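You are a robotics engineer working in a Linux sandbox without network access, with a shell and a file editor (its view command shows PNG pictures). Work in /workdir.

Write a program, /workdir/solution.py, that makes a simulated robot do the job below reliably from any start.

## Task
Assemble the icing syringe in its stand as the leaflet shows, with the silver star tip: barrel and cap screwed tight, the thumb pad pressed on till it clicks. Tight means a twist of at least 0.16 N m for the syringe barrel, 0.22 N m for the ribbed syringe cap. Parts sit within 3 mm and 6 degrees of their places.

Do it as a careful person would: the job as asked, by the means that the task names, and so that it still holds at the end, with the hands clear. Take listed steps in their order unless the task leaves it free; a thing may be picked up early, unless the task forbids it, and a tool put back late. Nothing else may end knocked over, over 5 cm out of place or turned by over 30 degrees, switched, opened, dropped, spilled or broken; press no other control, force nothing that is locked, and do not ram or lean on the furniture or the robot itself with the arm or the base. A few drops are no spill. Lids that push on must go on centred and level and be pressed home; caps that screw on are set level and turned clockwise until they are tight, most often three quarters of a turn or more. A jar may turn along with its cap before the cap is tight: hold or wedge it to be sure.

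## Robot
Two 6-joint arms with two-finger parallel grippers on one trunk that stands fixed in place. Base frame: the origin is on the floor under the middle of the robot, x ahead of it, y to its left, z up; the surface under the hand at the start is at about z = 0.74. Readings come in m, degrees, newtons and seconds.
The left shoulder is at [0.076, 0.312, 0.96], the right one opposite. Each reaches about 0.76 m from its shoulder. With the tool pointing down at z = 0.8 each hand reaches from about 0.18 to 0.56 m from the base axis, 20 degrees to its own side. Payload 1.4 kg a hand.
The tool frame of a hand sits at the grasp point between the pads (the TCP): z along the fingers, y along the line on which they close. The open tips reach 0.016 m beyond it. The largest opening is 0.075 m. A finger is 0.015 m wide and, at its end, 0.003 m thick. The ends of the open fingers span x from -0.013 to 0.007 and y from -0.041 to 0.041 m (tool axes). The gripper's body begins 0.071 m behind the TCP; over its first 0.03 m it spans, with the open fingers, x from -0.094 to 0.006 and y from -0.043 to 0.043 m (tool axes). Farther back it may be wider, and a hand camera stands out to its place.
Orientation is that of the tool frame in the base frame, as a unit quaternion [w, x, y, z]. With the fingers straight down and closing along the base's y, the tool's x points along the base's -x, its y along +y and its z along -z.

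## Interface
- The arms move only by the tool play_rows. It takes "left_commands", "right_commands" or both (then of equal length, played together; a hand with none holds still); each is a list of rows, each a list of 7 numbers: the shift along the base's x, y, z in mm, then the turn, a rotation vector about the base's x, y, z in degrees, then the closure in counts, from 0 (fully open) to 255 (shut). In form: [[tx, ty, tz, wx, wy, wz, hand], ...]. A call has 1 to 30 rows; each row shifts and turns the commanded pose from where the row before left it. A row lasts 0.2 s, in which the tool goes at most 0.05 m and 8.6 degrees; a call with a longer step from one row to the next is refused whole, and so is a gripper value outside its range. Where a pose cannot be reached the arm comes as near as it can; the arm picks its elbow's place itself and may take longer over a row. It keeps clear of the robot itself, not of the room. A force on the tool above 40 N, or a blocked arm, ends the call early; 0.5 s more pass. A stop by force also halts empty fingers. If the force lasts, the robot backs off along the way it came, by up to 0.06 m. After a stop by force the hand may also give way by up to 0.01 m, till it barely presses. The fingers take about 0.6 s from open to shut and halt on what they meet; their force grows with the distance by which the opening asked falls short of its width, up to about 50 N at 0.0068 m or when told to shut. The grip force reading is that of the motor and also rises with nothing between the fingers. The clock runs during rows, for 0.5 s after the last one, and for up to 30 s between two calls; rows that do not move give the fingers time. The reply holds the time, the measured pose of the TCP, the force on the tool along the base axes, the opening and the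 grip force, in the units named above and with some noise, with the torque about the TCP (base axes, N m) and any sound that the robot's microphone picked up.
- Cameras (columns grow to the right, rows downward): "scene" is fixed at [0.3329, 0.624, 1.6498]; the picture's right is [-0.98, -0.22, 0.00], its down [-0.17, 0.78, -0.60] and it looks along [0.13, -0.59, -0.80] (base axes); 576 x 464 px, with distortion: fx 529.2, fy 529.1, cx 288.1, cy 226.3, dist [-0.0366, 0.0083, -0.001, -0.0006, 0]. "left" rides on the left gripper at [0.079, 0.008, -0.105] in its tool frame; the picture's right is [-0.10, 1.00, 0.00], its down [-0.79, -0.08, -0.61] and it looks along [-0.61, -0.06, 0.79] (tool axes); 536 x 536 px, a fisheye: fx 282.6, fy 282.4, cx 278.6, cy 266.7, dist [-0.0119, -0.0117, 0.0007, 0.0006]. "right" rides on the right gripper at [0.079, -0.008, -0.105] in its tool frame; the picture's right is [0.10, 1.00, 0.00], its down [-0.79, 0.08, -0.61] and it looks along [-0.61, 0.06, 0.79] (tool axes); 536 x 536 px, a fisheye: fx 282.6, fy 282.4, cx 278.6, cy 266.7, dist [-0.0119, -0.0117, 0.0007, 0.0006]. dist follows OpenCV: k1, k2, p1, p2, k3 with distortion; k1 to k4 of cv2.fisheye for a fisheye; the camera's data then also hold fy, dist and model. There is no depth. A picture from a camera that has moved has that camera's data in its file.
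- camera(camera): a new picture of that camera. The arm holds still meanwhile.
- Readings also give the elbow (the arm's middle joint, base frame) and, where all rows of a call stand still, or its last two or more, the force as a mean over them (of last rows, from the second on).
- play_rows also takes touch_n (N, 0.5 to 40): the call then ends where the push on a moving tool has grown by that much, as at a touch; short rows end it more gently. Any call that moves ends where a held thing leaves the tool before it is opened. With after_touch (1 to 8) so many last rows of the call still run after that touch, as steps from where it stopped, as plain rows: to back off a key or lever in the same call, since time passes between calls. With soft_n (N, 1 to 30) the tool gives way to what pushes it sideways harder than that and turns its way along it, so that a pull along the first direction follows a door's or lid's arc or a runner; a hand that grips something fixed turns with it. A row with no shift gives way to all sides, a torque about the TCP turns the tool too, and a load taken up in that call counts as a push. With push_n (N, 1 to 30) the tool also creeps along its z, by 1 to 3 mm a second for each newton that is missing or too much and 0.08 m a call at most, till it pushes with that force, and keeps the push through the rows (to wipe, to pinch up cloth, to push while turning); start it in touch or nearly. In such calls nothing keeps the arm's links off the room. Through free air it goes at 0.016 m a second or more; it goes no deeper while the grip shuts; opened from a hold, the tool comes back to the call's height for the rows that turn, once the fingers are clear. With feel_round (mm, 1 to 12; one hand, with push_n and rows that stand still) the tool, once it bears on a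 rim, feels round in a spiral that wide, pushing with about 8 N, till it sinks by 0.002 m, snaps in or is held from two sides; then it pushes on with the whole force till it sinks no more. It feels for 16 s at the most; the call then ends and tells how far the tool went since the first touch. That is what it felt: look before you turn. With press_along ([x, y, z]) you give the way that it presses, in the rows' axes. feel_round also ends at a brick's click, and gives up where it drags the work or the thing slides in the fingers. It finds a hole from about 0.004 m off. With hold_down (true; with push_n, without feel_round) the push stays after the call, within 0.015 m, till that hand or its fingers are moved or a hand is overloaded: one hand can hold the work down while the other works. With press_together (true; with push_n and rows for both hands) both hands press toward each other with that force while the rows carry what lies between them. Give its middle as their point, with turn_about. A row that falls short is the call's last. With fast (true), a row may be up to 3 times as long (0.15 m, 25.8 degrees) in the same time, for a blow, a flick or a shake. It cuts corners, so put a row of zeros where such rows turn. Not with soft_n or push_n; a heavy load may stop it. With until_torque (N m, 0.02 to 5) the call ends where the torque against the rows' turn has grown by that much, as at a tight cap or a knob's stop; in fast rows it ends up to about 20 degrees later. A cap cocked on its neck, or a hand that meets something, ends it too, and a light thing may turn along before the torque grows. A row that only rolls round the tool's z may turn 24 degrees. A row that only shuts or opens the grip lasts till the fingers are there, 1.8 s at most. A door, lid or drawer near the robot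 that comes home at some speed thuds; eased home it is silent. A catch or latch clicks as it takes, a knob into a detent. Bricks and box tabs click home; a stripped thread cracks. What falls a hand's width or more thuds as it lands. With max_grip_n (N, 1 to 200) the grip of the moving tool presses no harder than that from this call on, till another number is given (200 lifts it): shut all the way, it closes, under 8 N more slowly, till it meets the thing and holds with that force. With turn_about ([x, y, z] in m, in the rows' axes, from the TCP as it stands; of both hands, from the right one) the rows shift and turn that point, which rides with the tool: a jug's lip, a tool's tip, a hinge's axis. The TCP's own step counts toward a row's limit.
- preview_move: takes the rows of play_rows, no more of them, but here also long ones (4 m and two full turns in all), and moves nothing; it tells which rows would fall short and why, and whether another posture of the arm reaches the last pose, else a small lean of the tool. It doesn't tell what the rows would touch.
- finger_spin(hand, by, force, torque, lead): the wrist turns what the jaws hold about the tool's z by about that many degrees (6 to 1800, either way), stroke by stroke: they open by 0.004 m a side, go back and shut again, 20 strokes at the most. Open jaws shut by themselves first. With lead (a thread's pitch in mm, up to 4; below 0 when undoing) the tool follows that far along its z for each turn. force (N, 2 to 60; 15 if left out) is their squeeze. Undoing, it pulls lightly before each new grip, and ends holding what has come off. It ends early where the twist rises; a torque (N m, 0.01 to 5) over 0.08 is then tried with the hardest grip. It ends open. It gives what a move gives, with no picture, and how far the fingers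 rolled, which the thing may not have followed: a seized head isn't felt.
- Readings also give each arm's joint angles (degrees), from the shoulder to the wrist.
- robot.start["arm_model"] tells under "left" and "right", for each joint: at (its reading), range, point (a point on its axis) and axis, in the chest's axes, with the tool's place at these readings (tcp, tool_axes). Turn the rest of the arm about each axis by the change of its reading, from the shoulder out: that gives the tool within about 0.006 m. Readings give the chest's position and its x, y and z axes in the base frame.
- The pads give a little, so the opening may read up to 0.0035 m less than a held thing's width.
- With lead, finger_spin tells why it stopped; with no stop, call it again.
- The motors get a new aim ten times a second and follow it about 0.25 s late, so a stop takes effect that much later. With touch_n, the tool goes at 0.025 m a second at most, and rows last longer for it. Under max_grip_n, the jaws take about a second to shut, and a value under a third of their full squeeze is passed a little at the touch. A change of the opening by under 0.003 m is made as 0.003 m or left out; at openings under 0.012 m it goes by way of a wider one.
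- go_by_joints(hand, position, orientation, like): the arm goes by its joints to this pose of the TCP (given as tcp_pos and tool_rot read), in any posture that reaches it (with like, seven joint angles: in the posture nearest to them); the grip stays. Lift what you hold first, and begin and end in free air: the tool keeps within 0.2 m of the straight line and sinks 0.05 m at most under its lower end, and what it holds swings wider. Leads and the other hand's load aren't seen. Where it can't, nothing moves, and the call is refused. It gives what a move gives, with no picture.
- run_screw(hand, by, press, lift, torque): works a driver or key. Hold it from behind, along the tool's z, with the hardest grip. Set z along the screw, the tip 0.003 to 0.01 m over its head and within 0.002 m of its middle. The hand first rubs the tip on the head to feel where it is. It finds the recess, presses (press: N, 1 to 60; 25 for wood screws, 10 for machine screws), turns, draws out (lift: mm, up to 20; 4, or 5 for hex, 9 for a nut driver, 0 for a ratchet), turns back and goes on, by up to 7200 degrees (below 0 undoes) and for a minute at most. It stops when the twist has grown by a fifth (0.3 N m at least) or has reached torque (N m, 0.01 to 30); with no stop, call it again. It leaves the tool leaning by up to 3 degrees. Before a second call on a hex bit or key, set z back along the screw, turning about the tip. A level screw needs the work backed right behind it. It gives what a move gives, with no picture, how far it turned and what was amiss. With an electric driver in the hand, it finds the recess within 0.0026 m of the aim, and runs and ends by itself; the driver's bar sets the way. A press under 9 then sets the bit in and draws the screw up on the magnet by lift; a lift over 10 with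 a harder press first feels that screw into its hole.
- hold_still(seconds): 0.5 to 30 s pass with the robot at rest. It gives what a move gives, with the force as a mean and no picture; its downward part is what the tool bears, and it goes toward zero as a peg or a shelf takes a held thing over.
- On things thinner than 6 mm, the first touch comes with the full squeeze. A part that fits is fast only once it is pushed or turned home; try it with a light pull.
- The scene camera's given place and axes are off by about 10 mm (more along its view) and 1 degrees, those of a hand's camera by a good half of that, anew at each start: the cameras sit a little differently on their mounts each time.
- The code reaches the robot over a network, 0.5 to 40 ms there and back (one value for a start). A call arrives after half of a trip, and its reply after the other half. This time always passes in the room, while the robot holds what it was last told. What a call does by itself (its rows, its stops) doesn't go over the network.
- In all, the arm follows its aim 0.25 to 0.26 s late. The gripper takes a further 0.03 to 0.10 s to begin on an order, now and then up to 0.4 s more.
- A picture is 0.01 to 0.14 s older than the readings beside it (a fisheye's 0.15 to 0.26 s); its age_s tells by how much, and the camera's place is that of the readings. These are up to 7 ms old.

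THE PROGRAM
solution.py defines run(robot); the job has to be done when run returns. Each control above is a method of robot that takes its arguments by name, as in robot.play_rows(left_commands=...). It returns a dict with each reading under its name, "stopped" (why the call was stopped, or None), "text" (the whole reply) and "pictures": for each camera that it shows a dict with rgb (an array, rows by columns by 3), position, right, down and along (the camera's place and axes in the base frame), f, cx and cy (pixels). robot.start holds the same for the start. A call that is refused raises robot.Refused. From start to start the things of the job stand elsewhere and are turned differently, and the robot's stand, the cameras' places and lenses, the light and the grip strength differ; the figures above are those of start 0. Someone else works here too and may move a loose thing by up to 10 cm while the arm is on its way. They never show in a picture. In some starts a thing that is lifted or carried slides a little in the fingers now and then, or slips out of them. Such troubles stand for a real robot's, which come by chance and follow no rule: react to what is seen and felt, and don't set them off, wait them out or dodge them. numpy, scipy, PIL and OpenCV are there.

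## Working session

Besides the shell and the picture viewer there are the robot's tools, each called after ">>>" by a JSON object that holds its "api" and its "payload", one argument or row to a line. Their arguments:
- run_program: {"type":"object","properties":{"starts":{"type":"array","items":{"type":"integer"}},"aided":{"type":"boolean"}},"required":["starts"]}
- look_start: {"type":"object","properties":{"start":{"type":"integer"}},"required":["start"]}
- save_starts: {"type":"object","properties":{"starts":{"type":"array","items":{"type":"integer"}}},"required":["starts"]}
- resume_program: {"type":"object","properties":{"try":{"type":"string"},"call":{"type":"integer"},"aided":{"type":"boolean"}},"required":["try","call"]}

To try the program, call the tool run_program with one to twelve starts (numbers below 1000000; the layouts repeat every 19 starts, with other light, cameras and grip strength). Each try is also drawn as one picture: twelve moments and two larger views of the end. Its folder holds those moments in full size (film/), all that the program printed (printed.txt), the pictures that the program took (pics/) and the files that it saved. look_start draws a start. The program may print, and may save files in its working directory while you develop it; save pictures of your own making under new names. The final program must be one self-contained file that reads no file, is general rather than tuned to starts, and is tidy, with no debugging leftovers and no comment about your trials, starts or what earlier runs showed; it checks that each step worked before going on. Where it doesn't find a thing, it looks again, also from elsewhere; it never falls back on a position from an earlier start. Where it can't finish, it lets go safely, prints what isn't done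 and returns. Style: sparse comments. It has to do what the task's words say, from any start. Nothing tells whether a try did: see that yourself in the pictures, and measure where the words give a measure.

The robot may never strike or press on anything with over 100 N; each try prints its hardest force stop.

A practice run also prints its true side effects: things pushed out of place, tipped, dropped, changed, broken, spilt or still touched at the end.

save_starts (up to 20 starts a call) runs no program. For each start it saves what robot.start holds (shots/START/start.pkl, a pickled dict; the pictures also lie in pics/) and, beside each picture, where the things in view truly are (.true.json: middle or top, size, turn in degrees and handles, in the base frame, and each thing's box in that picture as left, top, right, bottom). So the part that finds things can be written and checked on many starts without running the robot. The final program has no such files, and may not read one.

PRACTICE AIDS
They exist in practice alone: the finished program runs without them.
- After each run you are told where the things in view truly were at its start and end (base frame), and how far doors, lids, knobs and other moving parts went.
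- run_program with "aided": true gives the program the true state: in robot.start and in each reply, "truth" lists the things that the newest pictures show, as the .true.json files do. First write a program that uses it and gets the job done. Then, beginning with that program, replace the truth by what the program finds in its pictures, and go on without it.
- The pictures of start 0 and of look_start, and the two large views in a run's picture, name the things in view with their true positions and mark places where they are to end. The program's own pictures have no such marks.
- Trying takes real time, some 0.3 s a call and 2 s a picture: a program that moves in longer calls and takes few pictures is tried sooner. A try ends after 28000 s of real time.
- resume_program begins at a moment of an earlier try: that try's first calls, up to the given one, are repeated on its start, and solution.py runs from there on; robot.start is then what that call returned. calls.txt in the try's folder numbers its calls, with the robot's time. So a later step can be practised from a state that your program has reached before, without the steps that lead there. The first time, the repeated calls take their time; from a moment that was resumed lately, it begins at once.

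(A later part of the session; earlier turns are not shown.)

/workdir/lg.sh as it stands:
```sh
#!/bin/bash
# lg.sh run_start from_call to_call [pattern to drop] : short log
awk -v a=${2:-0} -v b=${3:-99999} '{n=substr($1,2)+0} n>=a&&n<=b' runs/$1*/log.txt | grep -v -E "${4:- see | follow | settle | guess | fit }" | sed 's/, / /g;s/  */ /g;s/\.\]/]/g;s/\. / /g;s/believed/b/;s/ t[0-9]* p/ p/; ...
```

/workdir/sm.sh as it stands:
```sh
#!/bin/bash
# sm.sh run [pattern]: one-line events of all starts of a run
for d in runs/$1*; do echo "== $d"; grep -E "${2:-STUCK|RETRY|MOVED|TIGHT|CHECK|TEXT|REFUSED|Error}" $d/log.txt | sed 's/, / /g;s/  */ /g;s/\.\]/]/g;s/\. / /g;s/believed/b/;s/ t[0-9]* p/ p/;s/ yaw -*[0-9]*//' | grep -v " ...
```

```bash
cd /workdir; cat src/job.py
```

```text
from work import *

# Heights of a part's foot in the stand: once in place, where it first meets its mate, where it is clear of
# everything, and where the hand may let go of it. Then the share of its edges that shows once it is in place,
# and how far the fingers may lean from its axis.
Seat = namedtuple('Seat', 'seat meet clear releases shows steepest', defaults=[0.4, 180])
SEATS = {'nose': Seat(0.056, 0.064, 0.081, [0.0565]),
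         'tip': Seat(0.0418, 0.084, 0.1, [0.045, 0.05, 0.056, 0.062, 0.068], 0.55),
         'barrel': Seat(0.076, 0.086, 0.11, [0.085], 0.25, 1),
         'roll': Seat(0.095, 0.186, 0.202, [0.137, 0.142, 0.147, 0.153, 0.16]),
         'plunger': Seat(0.157, 0.187, 0.202, [0.161, 0.167, 0.173], 0.33),
         'grip': Seat(0.1683, 0.188, 0.253, [0.171, 0.175, 0.179]),
         'cap': Seat(0.1775, 0.218, 0.253, [0.1865], 0.4, 1),
         'pad': Seat(0.2345, 0.241, 0.255, [0.235], 0.4, 60)}
SCREWED, PITCH, CAP_TOP = ('barrel', 'cap'), 0.003, 0.1945
ATTEMPTS = 6
STOP = False
FINGERTIPS = np.array([0.004, 0, 0.015])


class Job(Worker):
    """The steps of the leaflet."""

    def __init__(self, robot):
        super().__init__(robot)
        self.stand, self.site, self.turn, self.fitter = self.scene['stand'], None, np.eye(3), self.scene.arms[1]

    def level(self, z, aside=(0, 0)):
        return self.stand.pose @ pose(self.turn, [*aside, z])

    def height(self, thing):
        return (inv(self.stand.pose) @ thing.pose)[2, 3]

    def tilt(self, thing):
        return angle(thing.pose[:3, 2], self.stand.pose[:3, 2])

    def off_axis(self, thing):
        return norm(apply(inv(self.stand.pose), thing.centre)[:2])

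    def goal(self, name):
        if name == 'stand':
            x = max(0.28, self.scene['board'].pose[0, 3] - 0.25)
            wish = x, np.sqrt(max(0.34 ** 2 - (x - 0.06) ** 2, 0.03)) - 0.3
            return Goal(pose(p=free_spots(self.scene, self.stand, [wish]))[None], 0.03)
        seat, turns = SEATS[name], spin(Z, rad(np.arange(0, 180, 15) if name == 'grip' else [0]))
        marks = [(*p, min(seat.meet, CAP_TOP) - below) for p in polygon(0.022, 12) for below in (0.005, 0.025, 0.05)]
        goal = Goal(self.stand.pose @ pose(turns, np.reshape(seat.releases, (-1, 1, 1)) * Z),
                    seat.clear - seat.releases[0], seat.steepest, apply(self.stand.pose, marks))
        if name == 'pad':
            left = self.scene.arms[0]
            T = self.stand.pose @ self.stem_grasp(left)
            goal.sides, goal.other_hand = ('right',), (apply(T, hand_skin(0.012)), link_points(left, left.solve(T)[0]))
        return goal

    def place_stand(self):
        """Stand it level within reach: the finished syringe is too tall to be worked on farther out."""
        for _ in range(4):
            if (self.site is not None and self.stand.parent is self.scene['board']
                    and angle(self.stand.pose[:3, 2], Z) < 3 and norm(self.stand.pose[:3, 3] - self.site) < 0.025):
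                return
            arm, T = self.bring(self.require(self.stand), self.goal('stand'))
            self.site = T[:3, 3]
            self.set_down(arm, T)
        raise Stuck('the stand does not stay where it is put')

    def fetch(self, name, regrip):
        """Bring a part over the stand. Gives the arm and the height at which to let go."""
        thing, seat = self.scene[name], SEATS[name]
        arm, T = self.bring(self.require(thing), self.goal(name), regrip)
        T = inv(self.stand.pose) @ T
        self.turn, release = T[:3, :3], T[2, 3]
        if T[2, 2] < 0:
            flip = pose(DOWN, thing.height * Z)
            thing.put(thing.pose @ flip, spread(0.7, 1), arm)
            self.turn, release = (T @ flip)[:3, :3], (T @ flip)[2, 3]
        if name == 'pad':
            self.hover(arm, 0.38, 0.33, 0.85, 10)
            self.steady_plunger(self.scene.other(arm))
        if self.off_axis(thing) > 0.012 or self.height(thing) > seat.clear:
            T = self.tool_for(arm, self.level(seat.clear))
            self.travel(arm, T if arm.solve(T)[1] > 4 else max(T, tipped(arm, T, 8), key=lambda T: arm.solve(T)[1]))
            self.look(arm, thing, self.stand)
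        return arm, release

    def line_up(self, arm, T, height):
        """Hold the part just above pose T, so that the shoulder alone lands it there."""
        tool = self.tool_for(arm, T)
        q = arm.solve(tool)[0]
        q[1] += height / arm.motion_at(T[:3, 3], q)[2, 1]
        above = arm.links(q)[2]
        if abs(offset(arm.pose, above)[:3]).max() > 0.003:
            self.straight(arm, above, 0.004)
        allow = spread(np.array([150, 150, 400]) * height, [1.3, 1.3, 0.7])
        arm.settle(above, (above @ inv(tool) @ T)[:3, 3], allow, slant=True)

    def enter(self, arm, z, aside):
        """Line the held part up and land it where it meets its mate, at height z."""
        thing = arm.held
        for height in (0.01, 0.004):
            self.line_up(arm, self.level(z, aside), height)
            if height > 0.005:
                self.look(arm, thing, self.stand)
        q, point = arm.q.copy(), thing.pose[:3, 3]
        note('  above', offset(self.level(z), thing.pose), tru(self.scene, thing.name))
        q[1] += (self.level(z - 0.003)[2, 3] - point[2]) / arm.motion_at(point)[2, 1]
        arm.go(arm.commands(q, np.eye(6)[1], np.r_[-1.5 * Z, 0, 0, 0], apply(inv(arm.pose), point)))
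        note('  landed', offset(self.level(z), thing.pose), tru(self.scene, thing.name))

    def lower(self, arm, poses, newtons=0):
        path = arm.solve(self.tool_for(arm, poses))[0]
        if not arm.follow(path, np.r_[-newtons * Z, 0, 0, 0], (inv(arm.pose) @ arm.held.pose)[:3, 3], rest=False):
            raise Stuck('the %s hand was stopped over the stand' % arm.side)

    def descend(self, arm, z):
        """Lower the held part in short steps, twisting it to and fro where it catches. Tells whether it got to height z."""
        thing, aim = arm.held, self.height(arm.held)
        while aim > z:
            aim = max(aim - 0.005, z)
            self.lower(arm, np.array([self.level(aim + 0.0025), self.level(aim)]))
            note('  lowered', aim, offset(self.level(aim), thing.pose), arm.reply[arm.side + '_force'][2], tru(self.scene, thing.name))
            if self.height(thing) > aim + (0.0018 if thing.name == 'grip' else 0.0025):
                if thing.name in SCREWED and aim < z + 0.004:
                    return True
                if thing.name == 'barrel':
                    return False
                self.look(arm, thing)
                if self.tilt(thing) > 7:
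                    return False
                swing = 7 if arm.pose[2, 2] < -0.7 else 2.5
                twists = pose(spin(Z, rad(swing) * np.array([1, 2, 3, 2, 1, 0, -1, -2, -3, -2, -1, 0])))
                self.lower(arm, self.level(self.height(thing) - 0.002) @ twists, 1.5)
                self.look(arm, thing)
                note('  wriggled', offset(self.level(aim), thing.pose), tru(self.scene, thing.name))
                if self.height(thing) > aim + 0.0025 or self.tilt(thing) > 10:
                    return False
        return True

    def put_in(self, arm, release):
        thing, seat = arm.held, SEATS[arm.held.name]
        for aside in [(0, 0), (0, 0), *polygon(0.0012, 3), *polygon(0.002, 4, 1)]:
            self.enter(arm, seat.meet, aside)
            if self.descend(arm, release):
                arm.relax()
                self.look(arm, thing)
                if self.height(thing) < release + 0.0045 and self.tilt(thing) < 10:
                    return
            note('RETRY', thing.name, offset(self.level(release), thing.pose))
            thing.loosen(spread(1, 2))
            self.straight(arm, shifted(arm.pose, max(seat.meet + 0.012 - self.height(thing), 0.008) * Z), 0.004)
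            self.look(arm, thing, self.stand)
            if self.tilt(thing) > 12:
                break
        raise Stuck('the %s does not go in' % thing.name)

    def leave(self, arm, thing, z):
        """Let go of a part that is now in the stand."""
        self.let_go(arm)
        thing.put(self.level(z), spread(0.7, 1.5), self.stand)

    def shows(self, arm, thing):
        """Whether a picture shows the part in the stand, at whatever height."""
        seat, view = SEATS[thing.name], self.look(arm, self.stand)
        if thing.name not in view.sightings:
            return False
        guesses = [self.level(z) for z in (seat.seat, seat.releases[0], seat.meet)]
        self.scene.reconsider(arm, view, thing, guesses, spread(3, 6), 5)
        sighting, uv = view.sightings[thing.name], view.project(apply(thing.pose, thing.shape.skin[:600]))
        green = np.average(sample(view.cue('green'), uv), weights=sample(view.free, uv) + 1e-6)
        note('CHECK', thing.name, sighting.score, sighting.count, green, offset(self.level(seat.seat), thing.pose), tru(self.scene, thing.name))
        return sighting.count > 25 and sighting.score > seat.shows and (thing.name != 'roll' or green > 0.08)

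    def shows_from_elsewhere(self, thing):
        top = apply(self.level(SEATS[thing.name].seat), thing.height * Z)
        return any(self.shows(arm, thing) for arm in self.onlookers(top))

    def seek_in_stand(self, thing):
        """A part that is nowhere on the table may have dropped into its place."""
        thing.put(self.level(SEATS[thing.name].seat), spread(0.7, 1.5), self.stand)
        if thing.name in SCREWED or not self.shows_from_elsewhere(thing):
            thing.forget()

    def check(self, arm, thing):
        """See that a part sits in its place."""
        seat = SEATS[thing.name].seat
        if not self.shows(arm, thing) and not self.shows_from_elsewhere(thing):
            thing.forget()
            raise Stuck('the %s is not in the stand' % thing.name)
        if thing.name in SCREWED:
            thing.put(self.level(seat), spread(0.3, 0.5), self.stand)
        elif abs(self.height(thing) - seat) > 0.004 or self.tilt(thing) > 7:
            thing.put(thing.pose, spread(2, 3), self.scene['board'])
            raise Stuck('the %s does not sit in its place' % thing.name)

    def turn_to(self, arm, roll, z, newtons=0):
        """Turn the hand about the stand's axis until its last joint is at the given angle. Gives the twist felt and the turn."""
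        stand, by = self.stand.pose, roll - arm.q[5]
        for _ in range(3):
            t = np.linspace(0, 1, int(abs(by) / rad(6)) + 2)[1:]
            path = arm.solve(stand @ pose(spin(Z, by * t), np.outer(t, (z - self.hold[2, 3]) * Z)) @ self.hold)[0]
            by += roll - path[-1, 5]
        self.hold = inv(stand) @ arm.links(path[-1])[2]
        if not arm.follow(path, np.r_[-newtons * Z, 0, 0, 0], rest=not newtons):
            raise Stuck('the %s hand was stopped while turning' % arm.side)
        return arm.reply[arm.side + '_wrist_torque'][2], by

    def stroke(self, arm, seat):
        """Turn clockwise as far as the wrist goes, following the thread down. Tells whether the part got tight."""
        felt, turned, slips = [0], [0], False
        while arm.q[5] > rad(-100):
            step = rad(30 if self.turns < 2.85 and felt[-1] < 0.06 else np.clip(25 * (0.42 - felt[-1]), 4, 9))
            twist, by = self.turn_to(arm, max(arm.q[5] - step, rad(-108)), self.top - self.sunk(seat), 2.5)
            self.turns, self.twists = self.turns - by / 2 / np.pi, self.twists + [twist]
            felt.append(twist - min(np.median(self.twists), 0.15))
            turned.append(turned[-1] - deg(by))
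            note('  turned', self.turns, twist, offset(self.stand.pose @ self.hold, arm.pose), tru(self.scene, 'barrel' if seat.seat < 0.1 else 'cap'))
            earlier = np.interp(turned[-1] - 30, turned, felt)
            slips = earlier > 0.12 and felt[-1] < earlier + 0.03
            if felt[-1] > 0.34 or slips or norm(offset(self.stand.pose @ self.hold, arm.pose)[:2]) > 0.005:
                break
        return max(felt) > (0.28 if slips else 0.34)

    def sunk(self, seat):
        return min(PITCH * self.turns, seat.releases[0] - seat.seat)

    def start_thread(self, arm):
        """Give the held part a first turn, and see that this has drawn it onto the axis."""
        thing, seat, roll = arm.held, SEATS[arm.held.name], arm.q[5]
        self.hold = inv(self.stand.pose) @ self.tool_for(arm, self.level(seat.releases[0]))
        self.top, self.turns, self.twists = self.hold[2, 3], 0, []
        self.stroke(arm, seat)
        arm.relax()
        self.look(arm, thing)
        note('THREAD', offset(self.level(seat.releases[0]), thing.pose), tru(self.scene, thing.name))
        if self.off_axis(thing) > 0.004 or self.height(thing) > seat.releases[0] + 0.003:
            self.turn_to(arm, roll, self.top + 0.001)
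            raise Stuck('the %s does not take the thread' % thing.name)

    def screw(self, thing):
        """Turn a part on, stroke by stroke, until the twist shows that it is tight."""
        arm, seat, tight = self.fitter, SEATS[thing.name], False
        while not tight:
            if self.turns > 5.5:
                raise Stuck('the %s does not get tight' % thing.name)
            self.hold = pose(align(self.hold[:3, 2], -Z) @ self.hold[:3, :3], self.hold[2, 3] * Z)
            if norm(offset(arm.pose, self.stand.pose @ self.hold)[:3]) > 0.015:
                arm.set_gap(arm.width + PLAY)
                self.travel(arm, self.stand.pose @ self.hold @ BACK)
                self.look(arm, self.stand)
                self.straight(arm, self.stand.pose @ self.hold, 0.005)
            self.turn_to(arm, rad(108), self.hold[2, 3])
            self.look(arm, self.stand, thing)
            note('  regrip', offset(self.stand.pose @ self.hold, arm.pose), tru(self.scene, thing.name))
            arm.set_gap(0, 20 if self.turns < 2 else 45)
            if abs(arm.gap - 2 * thing.shape.box[1, 0]) > 0.007:
                raise Stuck('the fingers did not get hold of the %s' % thing.name)
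            tight = self.stroke(arm, seat)
            self.leave(arm, thing, seat.seat if tight else seat.releases[0] - self.sunk(seat))
        if self.turns < 2.4:
            raise Stuck('the %s jams on its thread' % thing.name)
        note('TIGHT', thing.name, self.turns, self.twists[-1], np.median(self.twists))

    def stem_grasp(self, arm):
        """The tool's pose, in the stand's frame, for gripping the stem from the side with the fingers on the cap."""
        heading, lean = grid(np.arange(0, 360, 5), [72, 78, 84]).T
        R = leaning(heading, lean)
        G = pose(R, np.outer(CAP_TOP - R[:, 2] @ [0.007, 0, 0.0155], Z) - 0.005 * R[:, :, 2] * [1, 1, 0])
        room = Room(self.scene, arm, [self.scene[name] for name in ('plunger', 'cap', 'pad')], False)
        T, gap = self.stand.pose @ G, 0.012 + PLAY
        cost, (i,) = cheapest(room, T, gap, effort(room, T, gap, 0.01) + (84 - lean) / 50)
        if cost >= NEVER:
            raise Stuck('the stem of the plunger is out of reach')
        return G[i]

    def steady_plunger(self, arm):
        """Hold the stem with the fingers resting on the cap, so that no push reaches the roll."""
        G = self.stem_grasp(arm)
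        at = lambda back, up: shifted(self.stand.pose @ G @ pose(p=-back * Z), up * Z)
        arm.set_gap(0.012 + PLAY)
        self.travel(arm, at(0.045, 0.005))
        for back in (0.02, 0):
            sightings = self.look(arm).sightings
            if not any(sightings[name].score > 0.35 for name in ('barrel', 'grip', 'cap') if name in sightings):
                raise Stuck('the syringe is not where it was')
            self.straight(arm, at(back, 0.005), 0.005)
        self.look(arm)
        arm.settle(at(0, 0.003), at(0, 0.003)[:3, 3], spread([1.5, 1.5, 2], 2))
        arm.follow(arm.line(at(0, -0.002), 0.003)[0], np.r_[-0.5 * Z, 0, 0, 0], rest=False)
        note('  on cap', offset(at(0, 0), arm.pose), arm.reply[arm.side + '_force'], tru(self.scene, 'plunger'))
        arm.set_gap(0, 50)
        note('  stem', arm.gap, offset(at(0, 0), arm.pose), tru(self.scene, 'plunger'))
        if not 0.007 < arm.gap < 0.015:
            raise Stuck('the fingers did not get hold of the stem')

    def press(self, arm, pad):
        """Press the pad on with the shut fingertips, harder and harder until it clicks."""
        arm.set_gap(0, 10)
        R = outward(arm, pad.centre, 10)
        at = lambda up: pose(R, apply(pad.pose, pad.height * Z) + up * Z - R @ FINGERTIPS)
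        self.travel(arm, at(0.02))
        self.look(arm, pad)
        self.straight(arm, at(0.004))
        arm.settle(at(0.004), apply(at(0.004), FINGERTIPS), spread([1.5, 1.5, 2], 3))
        for newtons in (0, 5, 10, 15, 19, 23, 27, 30):
            done = arm.follow(arm.line(at(-0.001))[0], np.r_[-newtons * Z, 0, 0, 0], FINGERTIPS, rest=False)
            note('  press', newtons, offset(at(0), arm.pose), arm.reply[arm.side + '_force'], tru(self.scene, 'pad', 'plunger'))
            if arm.clicked or not done:
                break
        self.straight(arm, at(0.025))
        if not arm.clicked:
            raise Stuck('the pad did not click')

    def fit(self, name, regrip):
        """Do one step of the leaflet, or what is left of it."""
        thing = self.scene[name]
        if thing.parent is not self.stand:
            arm, release = self.fetch(name, regrip)
            arm.clicked = False
            self.put_in(arm, release)
            if name in SCREWED:
                self.start_thread(arm)
            self.leave(arm, thing, release - self.sunk(SEATS[name]) if name in SCREWED else SEATS[name].seat)
            self.fitter = arm
        if name in SCREWED:
            self.screw(thing)
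        if norm(self.fitter.pose[:2, 3] - self.stand.pose[:2, 3]) < 0.03:
            self.withdraw(self.fitter)
        self.check(self.fitter, thing)
        if name == 'pad':
            left, right = self.scene.arms
            if not right.clicked:
                if not left.gripping:
                    self.park(right)
                    self.steady_plunger(left)
                self.press(right, thing)
            self.let_go(left)
            self.withdraw(left)
            if not self.shows(left, thing) and not self.shows_from_elsewhere(thing):
                raise Stuck('the finished syringe is not in sight')

    def clear_hands(self):
        """Get the hands away from the work, keeping hold of any loose part."""
        for arm in self.scene.arms[::-1]:
            arm.relax()
            if arm.held and arm.gap < arm.width - 0.004:
                arm.held.forget()
                arm.held = None
            with suppress(Stuck):
                if arm.held:
                    thing = arm.held
                    inside = thing.name in SEATS and self.off_axis(thing) < 0.03
                    rise = SEATS[thing.name].clear + 0.004 - self.height(thing) if inside else 0.03
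                    self.lift(arm, max(rise, 0.005))
                else:
                    self.let_go(arm)
                    self.withdraw(arm)

    def do(self, name):
        """Try a step until it is done, looking at everything afresh after each mishap."""
        for attempt in range(ATTEMPTS):
            try:
                if not self.surveys or attempt and self.stand.parent not in self.scene.arms:
                    self.survey()
                self.place_stand()
                if not self.scene[name].known:
                    self.seek_in_stand(self.scene[name])
                return self.fit(name, attempt % 3 == 2)
            except Stuck as trouble:
                note('STUCK', trouble)
                if STOP: raise
                self.clear_hands()
                if attempt == ATTEMPTS - 1:
                    raise

    def finish(self):
        for arm in self.scene.arms:
            with suppress(Stuck):
                if arm.held:
                    self.set_down(arm, anywhere(self.scene, arm))
            with suppress(Stuck):
                self.park(arm)


def run(robot):
    job, to_do = Job(robot), list(SEATS)
    try:
        while to_do:
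            job.do(to_do[0])
            to_do.pop(0)
    except Stuck as trouble:
        print('Not done: %s (%s).' % (', '.join(to_do), trouble))
    job.finish()
```

```bash
cd /workdir; cat src/scene.py
```

```text
from arm import *
from find import *

WOOD = np.float32([5.13, 5.0, 4.74])


class Scene:
    def __init__(self, robot):
        self.belief = Belief()
        self.arms = [Arm(robot, side, self.belief) for side in ('left', 'right')]
        self.things = {name: Thing(name, shape, self.belief) for name, shape in shapes().items()}
        views = [self.calibrate(arm, View(robot.start['pictures'][arm.side])) for arm in self.arms]
        self.find_board(views)
        for arm, view in zip(self.arms, views):
            self.see(arm, view)

    def __getitem__(self, name):
        return self.things[name]

    def other(self, arm):
        return self.arms[arm is self.arms[0]]

    def calibrate(self, arm, view):
        """Find the camera's place on the hand, and its colour cast from the bare table."""
        arm.mount = fit_mount([view], arm.side)
        self.prepare(arm, view)
        uv = view.project(grid(np.arange(0.27, 0.38, 0.005), np.arange(-0.45, 0.45, 0.01), [TABLE]))
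        seen = sample(view.free, uv)[0] > 0.99
        arm.cast = view.cast = np.median(np.log(sample(view.image, uv)[0][seen] + 12), 0) - WOOD
        return view

    def prepare(self, arm, view):
        view.cast, view.pose = arm.cast, arm.pose @ arm.mount
        view.free *= 1 - hand_mask(view, arm.mount, arm.gap)
        return view

    def find_board(self, views):
        P = grid(np.arange(-0.125, 0.13, 0.025), np.arange(-0.4875, 0.5, 0.025), [0])
        sign = np.where((abs(P[:, 0]) < 0.07) & (abs(P[:, 1]) < 0.4), 1, -1)
        places = grid(np.arange(0.38, 0.68, 0.01), np.arange(-0.25, 0.25, 0.01), [BOARD])
        score = sum(sample((v.cue('blue') - v.cue('wood')) * v.free, v.project(places[:, None] + P)) @ sign for v in views)
        T = pose(p=places[np.argmax(score)])
        self['board'].put(T, spread([30, 30, 0], [0, 0, 0.3]))
        for name in ('table', 'block', 'plain tip'):
            self[name].put(T, spread(0, 0), self['board'])

    def see(self, arm, view):
        """Correct the belief with one picture."""
        other, eye = self.other(arm), view.pose[:3, 3]
        back = inv(other.pose)
        hand = lambda P, eye: hand_hides(apply(back, P), apply(back, eye), other.gap)
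        things = [t for t in self.things.values() if t.known]
        things = [t for t in things if angle(t.centre - eye, view.pose[:3, 2]) < 62 + deg(t.size / norm(t.centre - eye))]
        solid = [t for t in things if not t.shape.clear and t.name != 'table']
        screens = [[screen(s) for s in solid if s is not t and overlap(s, t, eye)] + [hand] for t in things]
        belief, x, P, best = self.belief, self.belief.x, self.belief.P, (-1,)
        for doubt in (0, 1.5, 4):
            belief.x, belief.P = x.copy(), P.copy()
            belief.fade(arm.offsets, 1, doubt * (arm.DRIFT + rad(0.1)))
            sightings = [Sighting(view, *pair) for pair in zip(things, screens)]
            absorb(belief, arm, sightings)
            weights = np.array([min(s.count, 80) * (s.thing is not arm.held) for s in sightings])
            fit = (weights @ [min(s.score, 0.6) for s in sightings] + 10) / (weights.sum() + 20)
            note('      fit', doubt, fit)
            best = max(best, (fit - 0.03 * (doubt > 0), sightings, belief.x, belief.P), key=lambda b: b[0])
            if fit > 0.42:
                break
        _, sightings, belief.x, belief.P = best
        view.pose, view.sightings = arm.pose @ arm.mount, {s.thing.name: s for s in sightings}
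        view.on_board = inv(self['board'].pose) @ view.pose
        view.load = arm.held and view.project(apply(arm.held.pose, arm.held.shape.P))
        seen(self, arm, view)
        return view

    def freedom(self, thing):
        """How a part may have shifted unnoticed: between the jaws, or on what it stands on."""
        if thing.parent in self.arms:
            return spread([2, 0.5, 2], [1.5, 4, 1.5])
        upright = abs(thing.pose[2, 2]) > 0.999
        return spread([2, 2, 0.5], [0.2, 0.2, 5]) if upright else spread(2, 5)

    def nearby(self, view, thing, most=28):
        """The believed pose, and those close to it in which a part's outline shows best."""
        frame = thing.parent.pose if thing.parent in self.arms else pose(spin(X, np.pi / 2), thing.centre)
        steps, angles = np.linspace(-0.018, 0.018, 25), rad(np.arange(-most, most + 1, 4))
        shifts = grid(steps, [0], steps) @ frame[:3, :3].T
        turned = frame @ pose(spin(Y, angles)) @ inv(frame) @ thing.pose
        total, weight = np.swapaxes([view.match(thing, T, shifts, view.free, 150) for T in turned], 0, 1)
        fit = total / (weight + 0.1) - 4 * norm(shifts, axis=1) - 4 / most * abs(angles[:, None])
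        peaks = np.flatnonzero(fit.ravel() == ndimage.maximum_filter(fit.reshape(-1, 25, 25), 3).ravel())
        best = np.unravel_index(peaks[np.argsort(-fit.flat[peaks])[:5]], fit.shape)
        return [thing.pose, *shifted(turned[best[0]], shifts[best[1]])]

    def reconsider(self, arm, view, thing, guesses, sigma, inertia=0):
        """Try other poses of a thing against a picture, and keep the one that fits clearly best.
        With inertia, a pose has to fit the better the farther off it is."""
        belief, usual = self.belief, view.sightings[thing.name]
        first = thing.base, belief.x, belief.P
        best, ends = (usual.merit(thing.pose) + 0.08, usual, *first), np.outer([0, thing.height], Z)
        were = apply(thing.pose, ends)
        for T in guesses:
            belief.x, belief.P = first[1].copy(), first[2].copy()
            thing.put(T, sigma, thing.parent)
            trial = Sighting(view, thing, usual.screens)
            absorb(belief, arm, [trial])
            note('      guess', thing.name, usual.score, trial.score, trial.merit(thing.pose), trial.count, offset(T, thing.pose))
            merit = trial.merit(thing.pose) - inertia * min(norm(apply(thing.pose, ends) - were, axis=1).mean(), 0.015)
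            if merit > best[0] and trial.count > 0.6 * usual.count:
                best = merit, trial, thing.base, belief.x, belief.P
        view.sightings[thing.name], thing.base, belief.x, belief.P = best[1:]

    def locate(self, views):
        """Find the leaflet and the loose parts: where they were if they still show there, else anywhere on the table."""
        for view in views:
            view.pose = self['board'].pose @ view.on_board
            if view.load is not None:
                cv2.fillConvexPoly(view.free, cv2.convexHull(np.int32(view.load)), 0)
        search, doubtful = Search(views, [self[name] for name in ('table', 'board', 'block', 'plain tip')]), []

        def accept(thing, merit, T):
            note('found', thing.name, merit, None if T is None else T[:3, 3], tru(self, thing.name, room=T))
            thing.merit = merit
            if merit < 0.45:
                thing.forget()
            else:
                self.lay(thing, T, spread(3, 4) if thing.name in RESTS else spread(4, 1))
                for part in self.things.values():
                    if thing in (part, part.parent):
                        search.claim(part)

        for thing in map(self.things.get, ('leaflet', *RESTS)):
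            if thing.parent in (None, self['board']):
                found = search.again(thing) if thing.known else (0, None)
                accept(thing, *found) if found[0] > 0.6 and found[0] > 0.8 * thing.merit else doubtful.append((thing, found))
        for thing, found in doubtful:
            fresh = search.part(thing) if thing.name in RESTS else search.leaflet(thing)
            accept(thing, *max(found, fresh, key=lambda f: f[0]))

    def lay(self, thing, T, sigma):
        """Note a part as lying loose. One that stands about level on the table or the board is taken to do so exactly."""
        up = np.sign(T[2, 2]) * T[:3, 2]
        level = nudged(T @ pose(p=thing.middle), np.r_[0, 0, 0, rotvec(align(up, Z))]) @ pose(p=-thing.middle)
        lowest = apply(level, thing.shape.P)[:, 2].min()
        sunk = lowest - (BOARD if lowest > TABLE + 0.005 else TABLE)
        if angle(up, Z) < (6 if thing.size > 0.05 else 9) and abs(sunk) < 0.004:
            T, sigma = shifted(level, -sunk * Z), np.minimum(sigma, [1, 1, 0.0004, 0.02, 0.02, 1])
        thing.put(T, sigma, self['board'])

    def attach(self, thing, arm, G):
        """Note a part as held: the jaws have centred it and turned it square to them."""
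        T = inv(arm.pose) @ thing.pose
        held = apply(inv(G), [0, 0, 0]) - inv(G)[:3, 2] * inv(G)[:3, 2].dot(inv(G)[:3, 3])
        point, axis = apply(T @ G, held), unit(T[:3, 2] * [1, 0, 1])
        R = align(inv(G)[:3, 2], axis) @ inv(G)[:3, :3]
        thing.put(arm.pose @ pose(R, point * [1, 0, 1] - R @ apply(G, held)), spread([1.5, 0.3, 1.5], [1.5, 3, 1.5]), arm)
        arm.held = thing
```

>>> {"api": "run_program", "payload": {
  "starts": [77,51,74,83,90,91,93,84,85,86],
  "aided": true
}}

```text
start 77: the simulator could not run this start; take another

start 51: the program ran to its end; ended at 1046 s after 579 calls; force stops 0; side effects: none; picture: runs/057_start51/film.png
truly, at the start (base frame, m): syringe stand middle [0.502, 0.077, 0.782], turned 85.0 degrees; six-sided syringe nose middle [0.591, 0.27, 0.765], turned -168.0 degrees; collared star tip middle [0.619, 0.198, 0.749], turned -128.0 degrees; chilled buttercream roll middle [0.466, 0.479, 0.781], turned -60.0 degrees; syringe plunger middle [0.379, 0.275, 0.751], turned 79.0 degrees; winged finger grip middle [0.45, -0.058, 0.754], turned -86.0 degrees; syringe barrel middle [0.55, 0.456, 0.772], turned 139.0 degrees; ribbed syringe cap middle [0.534, -0.236, 0.758], turned -22.0 degrees; thumb pad middle [0.545, -0.314, 0.751], turned -28.0 degrees; collared plain tip middle [0.522, 0.337, 0.781], turned -90.0 degrees; syringe parts board middle [0.522, 0.1, 0.763], turned -90.0 degrees
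truly, at the end (base frame, m): syringe stand middle [0.275, -0.041, 0.772], turned 43.0 degrees; six-sided syringe nose middle [0.275, -0.041, 0.811], turned 102.0 degrees; collared star tip middle [0.275, -0.042, 0.808], turned -97.0 degrees; chilled buttercream roll middle [0.275, -0.042, 0.866], turned -134.0 degrees; syringe plunger middle [0.275, -0.041, 0.939], turned -112.0 degrees; winged finger grip middle [0.275, -0.041, 0.913], turned -167.0 degrees; syringe barrel middle [0.275, -0.041, 0.872], turned -175.0 degrees; ribbed syringe cap middle [0.275, -0.041, 0.926], turned -147.0 degrees; thumb pad middle [0.275, -0.041, 0.983], turned 30.0 degrees; collared plain tip middle [0.522, 0.337, 0.78], turned -90.0 degrees
ALL IN PLACE

start 74: the program ran to its end; ended at 916 s after 523 calls; force stops 0; side effects: none; picture: runs/057_start74/film.png
truly, at the start (base frame, m): syringe stand middle [0.559, 0.056, 0.78], turned -47.0 degrees; six-sided syringe nose middle [0.408, 0.12, 0.765], turned -11.0 degrees; collared star tip middle [0.392, 0.271, 0.766], turned -6.0 degrees; chilled buttercream roll middle [0.588, 0.312, 0.756], turned -90.0 degrees; syringe plunger middle [0.502, -0.193, 0.792], turned -31.0 degrees; winged finger grip middle [0.403, -0.227, 0.754], turned 103.0 degrees; syringe barrel middle [0.461, 0.378, 0.768], turned 129.0 degrees; ribbed syringe cap middle [0.539, -0.26, 0.758], turned 160.0 degrees; thumb pad middle [0.499, -0.42, 0.76], turned 73.0 degrees; collared plain tip middle [0.472, 0.187, 0.781], turned -90.0 degrees; syringe parts board middle [0.472, -0.05, 0.763], turned -90.0 degrees
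truly, at the end (base frame, m): syringe stand middle [0.275, -0.033, 0.772], turned -91.0 degrees; six-sided syringe nose middle [0.275, -0.033, 0.811], turned 88.0 degrees; collared star tip middle [0.274, -0.033, 0.808], turned -38.0 degrees; chilled buttercream roll middle [0.274, -0.033, 0.866], turned -63.0 degrees; syringe plunger middle [0.275, -0.032, 0.939], turned -4.0 degrees; winged finger grip middle [0.275, -0.032, 0.913], turned -61.0 degrees; syringe barrel middle [0.275, -0.033, 0.872], turned 22.0 degrees; ribbed syringe cap middle [0.275, -0.033, 0.926], turned -147.0 degrees; thumb pad middle [0.275, -0.032, 0.983], turned -167.0 degrees; collared plain tip middle [0.472, 0.187, 0.781], turned -90.0 degrees
ALL IN PLACE

start 83: the program ran to its end; ended at 976 s after 574 calls; force stops 0; side effects: none; picture: runs/057_start83/film.png
truly, at the start (base frame, m): syringe stand middle [0.558, 0.001, 0.78], turned -100.0 degrees; six-sided syringe nose middle [0.383, 0.22, 0.76], turned -3.0 degrees; collared star tip middle [0.395, 0.327, 0.766], turned 176.0 degrees; chilled buttercream roll middle [0.589, 0.387, 0.756], turned 90.0 degrees; syringe plunger middle [0.6, -0.282, 0.773], turned -157.0 degrees; winged finger grip middle [0.491, -0.194, 0.754], turned -31.0 degrees; syringe barrel middle [0.467, 0.417, 0.769], turned 130.0 degrees; ribbed syringe cap middle [0.472, -0.3, 0.758], turned -90.0 degrees; thumb pad middle [0.478, -0.411, 0.751], turned 11.0 degrees; collared plain tip middle [0.472, 0.237, 0.781], turned -90.0 degrees; syringe parts board middle [0.472, 0.0, 0.763], turned -90.0 degrees
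truly, at the end (base frame, m): syringe stand middle [0.281, -0.043, 0.772], turned -61.0 degrees; six-sided syringe nose middle [0.281, -0.043, 0.811], turned 58.0 degrees; collared star tip middle [0.281, -0.043, 0.808], turned 111.0 degrees; chilled buttercream roll middle [0.28, -0.043, 0.866], turned 138.0 degrees; syringe plunger middle [0.281, -0.043, 0.939], turned -94.0 degrees; winged finger grip middle [0.282, -0.043, 0.913], turned 30.0 degrees; syringe barrel middle [0.281, -0.043, 0.872], turned 98.0 degrees; ribbed syringe cap middle [0.281, -0.043, 0.926], turned -66.0 degrees; thumb pad middle [0.281, -0.043, 0.983], turned -140.0 degrees; collared plain tip middle [0.472, 0.237, 0.781], turned -90.0 degrees
ALL IN PLACE

start 90: the program ran to its end; ended at 873 s after 506 calls; force stops 0; side effects: none; picture: runs/057_start90/film.png
truly, at the start (base frame, m): syringe stand middle [0.533, 0.01, 0.782], turned -1.0 degrees; six-sided syringe nose middle [0.438, 0.228, 0.761], turned 60.0 degrees; collared star tip middle [0.482, 0.143, 0.776], turned -132.0 degrees; chilled buttercream roll middle [0.63, 0.347, 0.756], turned 91.0 degrees; syringe plunger middle [0.499, -0.12, 0.792], turned 22.0 degrees; winged finger grip middle [0.522, -0.203, 0.754], turned -30.0 degrees; syringe barrel middle [0.487, 0.379, 0.772], turned -46.0 degrees; ribbed syringe cap middle [0.514, -0.322, 0.758], turned 139.0 degrees; thumb pad middle [0.563, -0.396, 0.76], turned 170.0 degrees; collared plain tip middle [0.522, 0.237, 0.781], turned -90.0 degrees; syringe parts board middle [0.522, 0.0, 0.763], turned -90.0 degrees
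truly, at the end (base frame, m): syringe stand middle [0.284, -0.035, 0.772], turned -45.0 degrees; six-sided syringe nose middle [0.284, -0.035, 0.811], turned 74.0 degrees; collared star tip middle [0.283, -0.035, 0.808], turned 150.0 degrees; chilled buttercream roll middle [0.285, -0.036, 0.866], turned -122.0 degrees; syringe plunger middle [0.284, -0.035, 0.939], turned 54.0 degrees; winged finger grip middle [0.284, -0.035, 0.913], turned -1.0 degrees; syringe barrel middle [0.284, -0.035, 0.872], turned -161.0 degrees; ribbed syringe cap middle [0.284, -0.035, 0.926], turned 164.0 degrees; thumb pad middle [0.284, -0.035, 0.983], turned -71.0 degrees; collared plain tip middle [0.522, 0.237, 0.78], turned -90.0 degrees
ALL IN PLACE

start 91: the program ran to its end; ended at 950 s after 539 calls; force stops 0; side effects: none; picture: runs/057_start91/film.png
truly, at the start (base frame, m): syringe stand middle [0.522, 0.05, 0.782], turned -90.0 degrees; six-sided syringe nose middle [0.442, 0.283, 0.762], turned 87.0 degrees; collared star tip middle [0.406, 0.335, 0.749], turned 82.0 degrees; chilled buttercream roll middle [0.507, 0.498, 0.756], turned 179.0 degrees; syringe plunger middle [0.582, -0.053, 0.792], turned -46.0 degrees; winged finger grip middle [0.463, -0.224, 0.754], turned -30.0 degrees; syringe barrel middle [0.588, 0.361, 0.772], turned -133.0 degrees; ribbed syringe cap middle [0.581, -0.257, 0.758], turned -142.0 degrees; thumb pad middle [0.584, -0.362, 0.751], turned 75.0 degrees; collared plain tip middle [0.522, 0.287, 0.781], turned -90.0 degrees
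truly, at the end (base frame, m): syringe stand middle [0.276, -0.038, 0.772], turned -120.0 degrees; six-sided syringe nose middle [0.276, -0.038, 0.811], turned 179.0 degrees; collared star tip middle [0.277, -0.038, 0.808], turned 92.0 degrees; chilled buttercream roll middle [0.278, -0.038, 0.866], turned -116.0 degrees; syringe plunger middle [0.276, -0.037, 0.939], turned -32.0 degrees; winged finger grip middle [0.276, -0.037, 0.913], turned 0.0 degrees; syringe barrel middle [0.276, -0.038, 0.872], turned 127.0 degrees; ribbed syringe cap middle [0.276, -0.038, 0.926], turned -122.0 degrees; thumb pad middle [0.276, -0.037, 0.983], turned -136.0 degrees; collared plain tip middle [0.522, 0.287, 0.781], turned -90.0 degrees
ALL IN PLACE

start 93: the program ran to its end; ended at 943 s after 542 calls; force stops 0; side effects: none; picture: runs/057_start93/film.png
truly, at the start (base frame, m): syringe stand middle [0.559, 0.056, 0.78], turned -47.0 degrees; six-sided syringe nose middle [0.408, 0.12, 0.765], turned -11.0 degrees; collared star tip middle [0.392, 0.271, 0.766], turned -6.0 degrees; chilled buttercream roll middle [0.588, 0.312, 0.756], turned -90.0 degrees; syringe plunger middle [0.502, -0.193, 0.792], turned -31.0 degrees; winged finger grip middle [0.403, -0.227, 0.754], turned 103.0 degrees; syringe barrel middle [0.461, 0.378, 0.768], turned 129.0 degrees; ribbed syringe cap middle [0.539, -0.26, 0.758], turned 160.0 degrees; thumb pad middle [0.499, -0.42, 0.76], turned 73.0 degrees; collared plain tip middle [0.472, 0.187, 0.781], turned -90.0 degrees; syringe parts board middle [0.472, -0.05, 0.763], turned -90.0 degrees
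truly, at the end (base frame, m): syringe stand middle [0.269, -0.034, 0.772], turned -106.0 degrees; six-sided syringe nose middle [0.269, -0.034, 0.811], turned 14.0 degrees; collared star tip middle [0.269, -0.035, 0.808], turned -38.0 degrees; chilled buttercream roll middle [0.268, -0.035, 0.866], turned -65.0 degrees; syringe plunger middle [0.269, -0.034, 0.939], turned -10.0 degrees; winged finger grip middle [0.269, -0.035, 0.913], turned 105.0 degrees; syringe barrel middle [0.269, -0.034, 0.872], turned 36.0 degrees; ribbed syringe cap middle [0.269, -0.034, 0.926], turned -144.0 degrees; thumb pad middle [0.269, -0.034, 0.983], turned -167.0 degrees; collared plain tip middle [0.472, 0.187, 0.781], turned -90.0 degrees
ALL IN PLACE

start 84: the simulator could not run this start; take another

start 85: the simulator could not run this start; take another

start 86: the program ran to its end; ended at 968 s after 561 calls; force stops 0; side effects: none; picture: runs/057_start86/film.png
truly, at the start (base frame, m): syringe stand middle [0.515, 0.023, 0.782], turned -157.0 degrees; six-sided syringe nose middle [0.48, 0.19, 0.76], turned 115.0 degrees; collared star tip middle [0.61, 0.205, 0.776], turned -13.0 degrees; chilled buttercream roll middle [0.553, 0.345, 0.781], turned 116.0 degrees; syringe plunger middle [0.536, -0.095, 0.792], turned 20.0 degrees; winged finger grip middle [0.572, -0.253, 0.754], turned -30.0 degrees; syringe barrel middle [0.612, 0.463, 0.762], turned -73.0 degrees; ribbed syringe cap middle [0.488, -0.391, 0.755], turned -35.0 degrees; thumb pad middle [0.63, -0.465, 0.753], turned 159.0 degrees; collared plain tip middle [0.572, 0.187, 0.781], turned -90.0 degrees
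truly, at the end (base frame, m): syringe stand middle [0.308, -0.081, 0.772], turned 162.0 degrees; six-sided syringe nose middle [0.308, -0.081, 0.811], turned -19.0 degrees; collared star tip middle [0.308, -0.081, 0.808], turned -76.0 degrees; chilled buttercream roll middle [0.309, -0.081, 0.866], turned 70.0 degrees; syringe plunger middle [0.308, -0.081, 0.939], turned 32.0 degrees; winged finger grip middle [0.308, -0.081, 0.913], turned -33.0 degrees; syringe barrel middle [0.308, -0.081, 0.872], turned 157.0 degrees; ribbed syringe cap middle [0.308, -0.081, 0.926], turned 105.0 degrees; thumb pad middle [0.308, -0.081, 0.983], turned -49.0 degrees; collared plain tip middle [0.572, 0.187, 0.78], turned -90.0 degrees
ALL IN PLACE
```

```bash
cd /workdir; ls -d runs/057*; for s in 77 84 85; do ls runs/057_start$s 2>/dev/null | head; tail -3 runs/057_start$s/log.txt 2>/dev/null | cut -c1-200; done; free -g; df -h /workdir | tail -1; nproc; grep -h "shut" runs/057_*/log.txt | wc -l; for d in runs/057_*; do echo $d; awk '/pick roll/{f=1} f&&/shut|  gap/{print} /DONE roll/{f=0}' $d/log.txt | cut -c1-80 | head -12; done
```

```text
runs/057_start51
runs/057_start74
runs/057_start77
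runs/057_start83
runs/057_start84
runs/057_start85
runs/057_start86
runs/057_start90
runs/057_start91
runs/057_start93
ck_barrel.pkl
ck_grip.pkl
ck_nose.pkl
ck_plunger.pkl
ck_roll.pkl
ck_tip.pkl
follow.pkl
log.txt
ov
pics
c426 t717 p102        guess grip 0.6038 0.1208 0.1208 210.7 [0.0 -0.0 0.0 | -0.0 -0.0 -0.0]
c426 t717 p102     watch grip 0.6038 214.1
c427 t721 p102        follow r 4 miss [0.13, -0.24, 0.53, -0.4, 0.13, 0.03] way [1, 1, 1, -1, -1, 1] F [-3.2, -0.6, -0.1] bend 43
ck_barrel.pkl
ck_cap.pkl
ck_grip.pkl
ck_nose.pkl
ck_plunger.pkl
ck_roll.pkl
ck_tip.pkl
follow.pkl
log.txt
ov
c412 t677 p94        guess cap 0.7835 0.2509 -0.1413 152.2 [0.0 0.0 0.0 | 0.0 0.0 -0.0]
c412 t677 p94     watch cap 0.7835 132.9
c412 t677 p94    in hand [0.2 -0.0 -0.6 | 0.2 0.2 -0.2] gap 0.0479 up 0.02963
ck_barrel.pkl
ck_cap.pkl
ck_grip.pkl
ck_nose.pkl
ck_plunger.pkl
ck_roll.pkl
ck_tip.pkl
follow.pkl
log.txt
ov
c460 t702 p95        follow r 6 miss [-0.27, -0.24, 0.28, -0.31, 0.01, 0.51] way [-1, -1, 1, -1, 0, -1] F [3.2, 2.1, 4.9] bend 79
c460 t702 p95    turned 0.5911 0.08 [1.1 -1.3 0.1 | 0.2 -0.2 0.2]  cap true [  0.  -1. 193.] yaw 82 tilt 0, believed [0.2, -0.1, 193.9]
c461 t704 p95        follow r 5 miss [0.13, 0.19, -0.23, 0.16, -0.09, 0.6] way [1, -1, 1, -1, 0, -1] F [2.5, 1.8, 3.2] bend 84
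               total        used        free      shared  buff/cache   available
Mem:               3           0           2           0           0           3
Swap:              0           0           0
/dev/vda        252G   14G   69G  17% /
2
122
runs/057_start51
c315 t544 p76    shut 0.0282 6.1
c315 t544 p76    gap 0.0282 0.032 6.1
runs/057_start74
c269 t461 p59    shut 0.0285 1.6
c269 t461 p59    gap 0.0285 0.032 1.6
runs/057_start77
c363 t614 p88    shut 0.0304 1
c365 t617 p88    shut 0.0296 1.1
c367 t620 p88    shut 0.0257 1.3
c367 t620 p88    gap 0.0257 0.032 1.3
runs/057_start83
c271 t464 p59    shut 0.03 12.7
c273 t467 p59    shut 0.0291 1.2
c273 t467 p59    gap 0.0291 0.032 1.2
runs/057_start84
c307 t516 p67    shut 0.0281 5.3
c307 t516 p67    gap 0.0281 0.032 5.3
runs/057_start85
c262 t426 p58    shut 0.0302 0.5
c264 t429 p58    shut 0.0294 1.7
c266 t432 p58    shut 0.0306 0.8
c268 t434 p58    shut 0.0296 1.5
c270 t436 p58    shut 0.0293 1.7
c272 t438 p58    shut 0.0294 1.3
c274 t441 p58    shut 0.0306 0.5
c274 t441 p58    gap 0.0306 0.032 0.5
runs/057_start86
c300 t516 p72    shut 0.03 0.7
c302 t518 p72    shut 0.0294 1.2
c304 t521 p72    shut 0.0304 1.1
c306 t524 p72    shut 0.0268 6.2
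c306 t524 p72    gap 0.0268 0.032 6.2
runs/057_start90
c246 t437 p59    shut 0.0264 4.1
c246 t437 p59    gap 0.0264 0.032 4.1
runs/057_start91
c249 t427 p57    shut 0.0302 1
c251 t430 p57    shut 0.0302 0.5
c253 t432 p57    shut 0.0302 0.8
c255 t434 p57    shut 0.0302 1
c257 t437 p57    shut 0.0265 7.3
c257 t437 p57    gap 0.0265 0.032 7.3
runs/057_start93
c288 t504 p67    shut 0.0304 0.5
c290 t507 p67    shut 0.0295 1.1
c292 t509 p67    shut 0.0279 6.6
c292 t509 p67    gap 0.0279 0.032 6.6
```

```bash
cd /workdir; N=8 ./sm.sh 057 "STUCK|RETRY|MOVED|TEXT.*(left|fell|thud|stop|block|force|crack)|wriggled" 150
```

```text
== runs/057_start51
c153 p45 TEXT play_rows stopped in row 6 (left hand): the held thing left the tool; the commanded pose is now the measured one stopped in row 6 (left 
c154 p45 STUCK the left arm was stopped on its way
c334 p81 wriggled [-0.6 1.5 -0.7 | -1.1 -1.4 -0.8] roll true [ -1 2 177] tilt 2 b [-1.6 2.0 177.9]
c555 p130 wriggled [-1.0 0.6 -1.0 | 0.1 0.3 -0.2] pad true [ -1 0 244] tilt 1 b [-1.1 0.8 243.7]
c579 t1046 p134  ALL IN PLACE
== runs/057_start74
c523 t916 p107  ALL IN PLACE
== runs/057_start77
c135 p36 STUCK the barrel is not where it was
c189 p54 TEXT play_rows stopped in row 6 (left hand): the held thing left the tool; the commanded pose is now the measured one stopped in row 6 (left 
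c190 p54 STUCK the left arm cannot go straight on
c427 t721 p102        follow r 4 miss [0.13, -0.24, 0.53, -0
== runs/057_start83
c574 t976 p115  ALL IN PLACE
== runs/057_start84
c149 p39 STUCK the barrel is not where it was
c328 p72 wriggled [-0.5 1.0 -2.6 | -2.0 -0.6 -0.8] roll true [ -1 3 181] tilt 2 b [-1.6 2.1 182.3]
c412 t677 p94    in hand [0.2 -0.0 -0.6 | 0.2 0.2 -0.2] gap 
== runs/057_start85
c461 t704 p95        follow r 5 miss [0.13, 0.19, -0.23, 0.1
== runs/057_start86
c39 p16 TEXT go_by_joints stopped (left hand): the held thing left the tool; the commanded pose is now the measured one stopped (left hand): the held 
c40 p16 STUCK the left arm was stopped on its way
c561 t968 p119  ALL IN PLACE
== runs/057_start90
c505 t873 p106  ALL IN PLACE
== runs/057_start91
c330 p74 TEXT play_rows stopped in row 6 (right hand): the held thing left the tool; the commanded pose is now the measured one heard: thud / stopped 
c331 p74 STUCK the right arm was stopped on its way
c539 t950 p116  ALL IN PLACE
== runs/057_start93
c26 p12 STUCK the stand is not where it was
c542 t943 p115  ALL IN PLACE
```

```bash
cd /workdir; dmesg 2>/dev/null | grep -i -E "oom|killed" | tail -5 | cut -c1-220; N=40 W=150 ./lg.sh 057_start91 318 345 "follow|settle|fit |guess|see "
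```

```text
c318 p70 watch stand 0.8442 257.4
c318 p70 CHECK plunger 0.5084 188.7 0 [0.6 0.0 0.0 | 0.0 -0.5 -0.0] plunger true [ 1 0 199] tilt 0 b [0.4 -0.2 199.0]
c318 p70 DONE plunger plunger true [ 1 0 199] tilt 0 b [0.4 -0.2 199.0]
c318 p70 === checkpoint grip
c318 p70 pick grip right 1.794 beta 0 [-0 0 0.018]
c322 p71 watch grip 0.6047 198.6
c324 p72 watch grip 0.6521 214.8
c326 p73 watch grip 0.7161 212.5
c327 p73 shut 0.0498 41
c327 p73 gap 0.0498 0.051 41
c329 p74 watch grip 0.7722 182
c329 p74 in hand [-0.1 0.2 0.0 | -0.2 -0.9 -0.5] gap 0.0498 up 0.03047
c329 p74 place True 0.8251
c330 p74 TEXT play_rows stopped in row 6 (right hand): the held thing left the tool; the commanded pose is now the measured one heard: thud / stopped 
c331 p74 STUCK the right arm was stopped on its way
```

```bash
cd /workdir; N=50 W=170 ./lg.sh 057_start77 120 192 "follow|settle|fit |guess|see |found"
```

```text
c120 p33 above [0.7 -1.0 3.2 | -0.5 -0.4 0.1] tip true [ 1 0 113] tilt 1 b [0.7 -0.9 113.7]
c121 p33 landed [-1.8 2.0 -7.1 | 0.8 0.4 -0.0] tip true [ -1 2 103] tilt 2 b [-1.4 1.6 103.3]
c122 p33 lowered 0.07185 [0.7 1.6 -6.0 | 0.2 0.1 0.2] 0.7 tip true [ 1 2 92] tilt 2 b [0.9 1.5 92.3]
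c123 p33 lowered 0.06685 [-1.3 0.1 -0.6 | 0.2 0.0 -0.1] -0.2 tip true [ 1 2 92] tilt 2 b [-1.1 -0.0 92.7]
c124 p33 lowered 0.06185 [1.2 0.1 -1.4 | 0.0 -0.1 0.2] 1.5 tip true [ 2 1 87] tilt 2 b [1.3 0.1 86.9]
c125 p33 lowered 0.05685 [-1.1 -0.3 -0.3 | -0.1 -0.1 -0.0] 1.8 tip true [ 1 2 83] tilt 1 b [-1.1 -0.3 83.0]
c126 p33 lowered 0.05599 [-0.2 1.8 -1.2 | 0.0 0.1 0.2] 1.1 tip true [ 1 2 82] tilt 2 b [-0.0 1.7 81.3]
c128 p34 watch tip 1.048 84.48
c132 p35 watch stand 0.953 349.2
c132 p35 CHECK tip 0.8948 86.93 0 [0.1 -0.1 -0.1 | -0.2 0.0 -0.0] tip true [ 0 1 68] tilt 0 b [0.2 0.0 68.2]
c132 p35 DONE tip tip true [ 0 1 68] tilt 0 b [0.2 0.0 68.2]
c132 p35 === checkpoint barrel
c132 p35 pick barrel left 4.988 beta 96 [ 0.003 -0 0.0525]
c135 p36 watch barrel 0.06967 508.7
c135 p36 STUCK the barrel is not where it was
c161 p44 barrel 90 [[0.5 0.31]] [0.36 0.32 0.25 0.23] [0.58 0.42]
c161 p44 barrel 0 [[0.5 0.31]] [0.16] [0.15]
c161 p44 barrel 180 [[0.5 0.31]] [0.17] [-0.15]
c161 p44 rivals [580.0 400.0 440.0 | 25.2 28.1 22.9]
c161 p44 rivals []
c161 p44 pick barrel left 5.184 beta 108 [-0.0029 0 0.0265]
c164 p45 watch barrel 0.8756 460.6
c166 p46 watch barrel 0.8611 500.7
c168 p47 watch barrel 0.8104 508
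c169 p47 shut 0.0432 21.6
c169 p47 gap 0.0432 0.044 21.6
c171 p48 watch barrel 0.955 436.7
c171 p48 in hand [1.7 -0.0 0.1 | -0.0 0.4 -0.1] gap 0.0432 up 0.02872
c171 p48 place False 5.117
c173 p49 watch barrel 0.9954 416
c175 p50 watch barrel 0.9546 411
c176 p50 down [-1.7 0.1 -0.4 | -0.1 0.5 0.2]
c180 p51 watch barrel 0.8675 431
c180 p51 left [2.7 2.0 -0.3 | -0.2 0.5 0.1]
c180 p51 pick barrel left 2.463 beta 60 [-0.0087 -0 0.0706]
c183 p52 watch barrel 1.068 452.7
c185 p53 watch barrel 1.107 511.1
c187 p54 watch barrel 1.115 539.8
c188 p54 shut 0.0434 26.2
c188 p54 gap 0.0434 0.044 26.2
c189 p54 TEXT play_rows stopped in row 6 (left hand): the held thing left the tool; the commanded pose is now the measured one stopped in row 6 (left hand): the held thin
c190 p54 STUCK the left arm cannot go straight on
```

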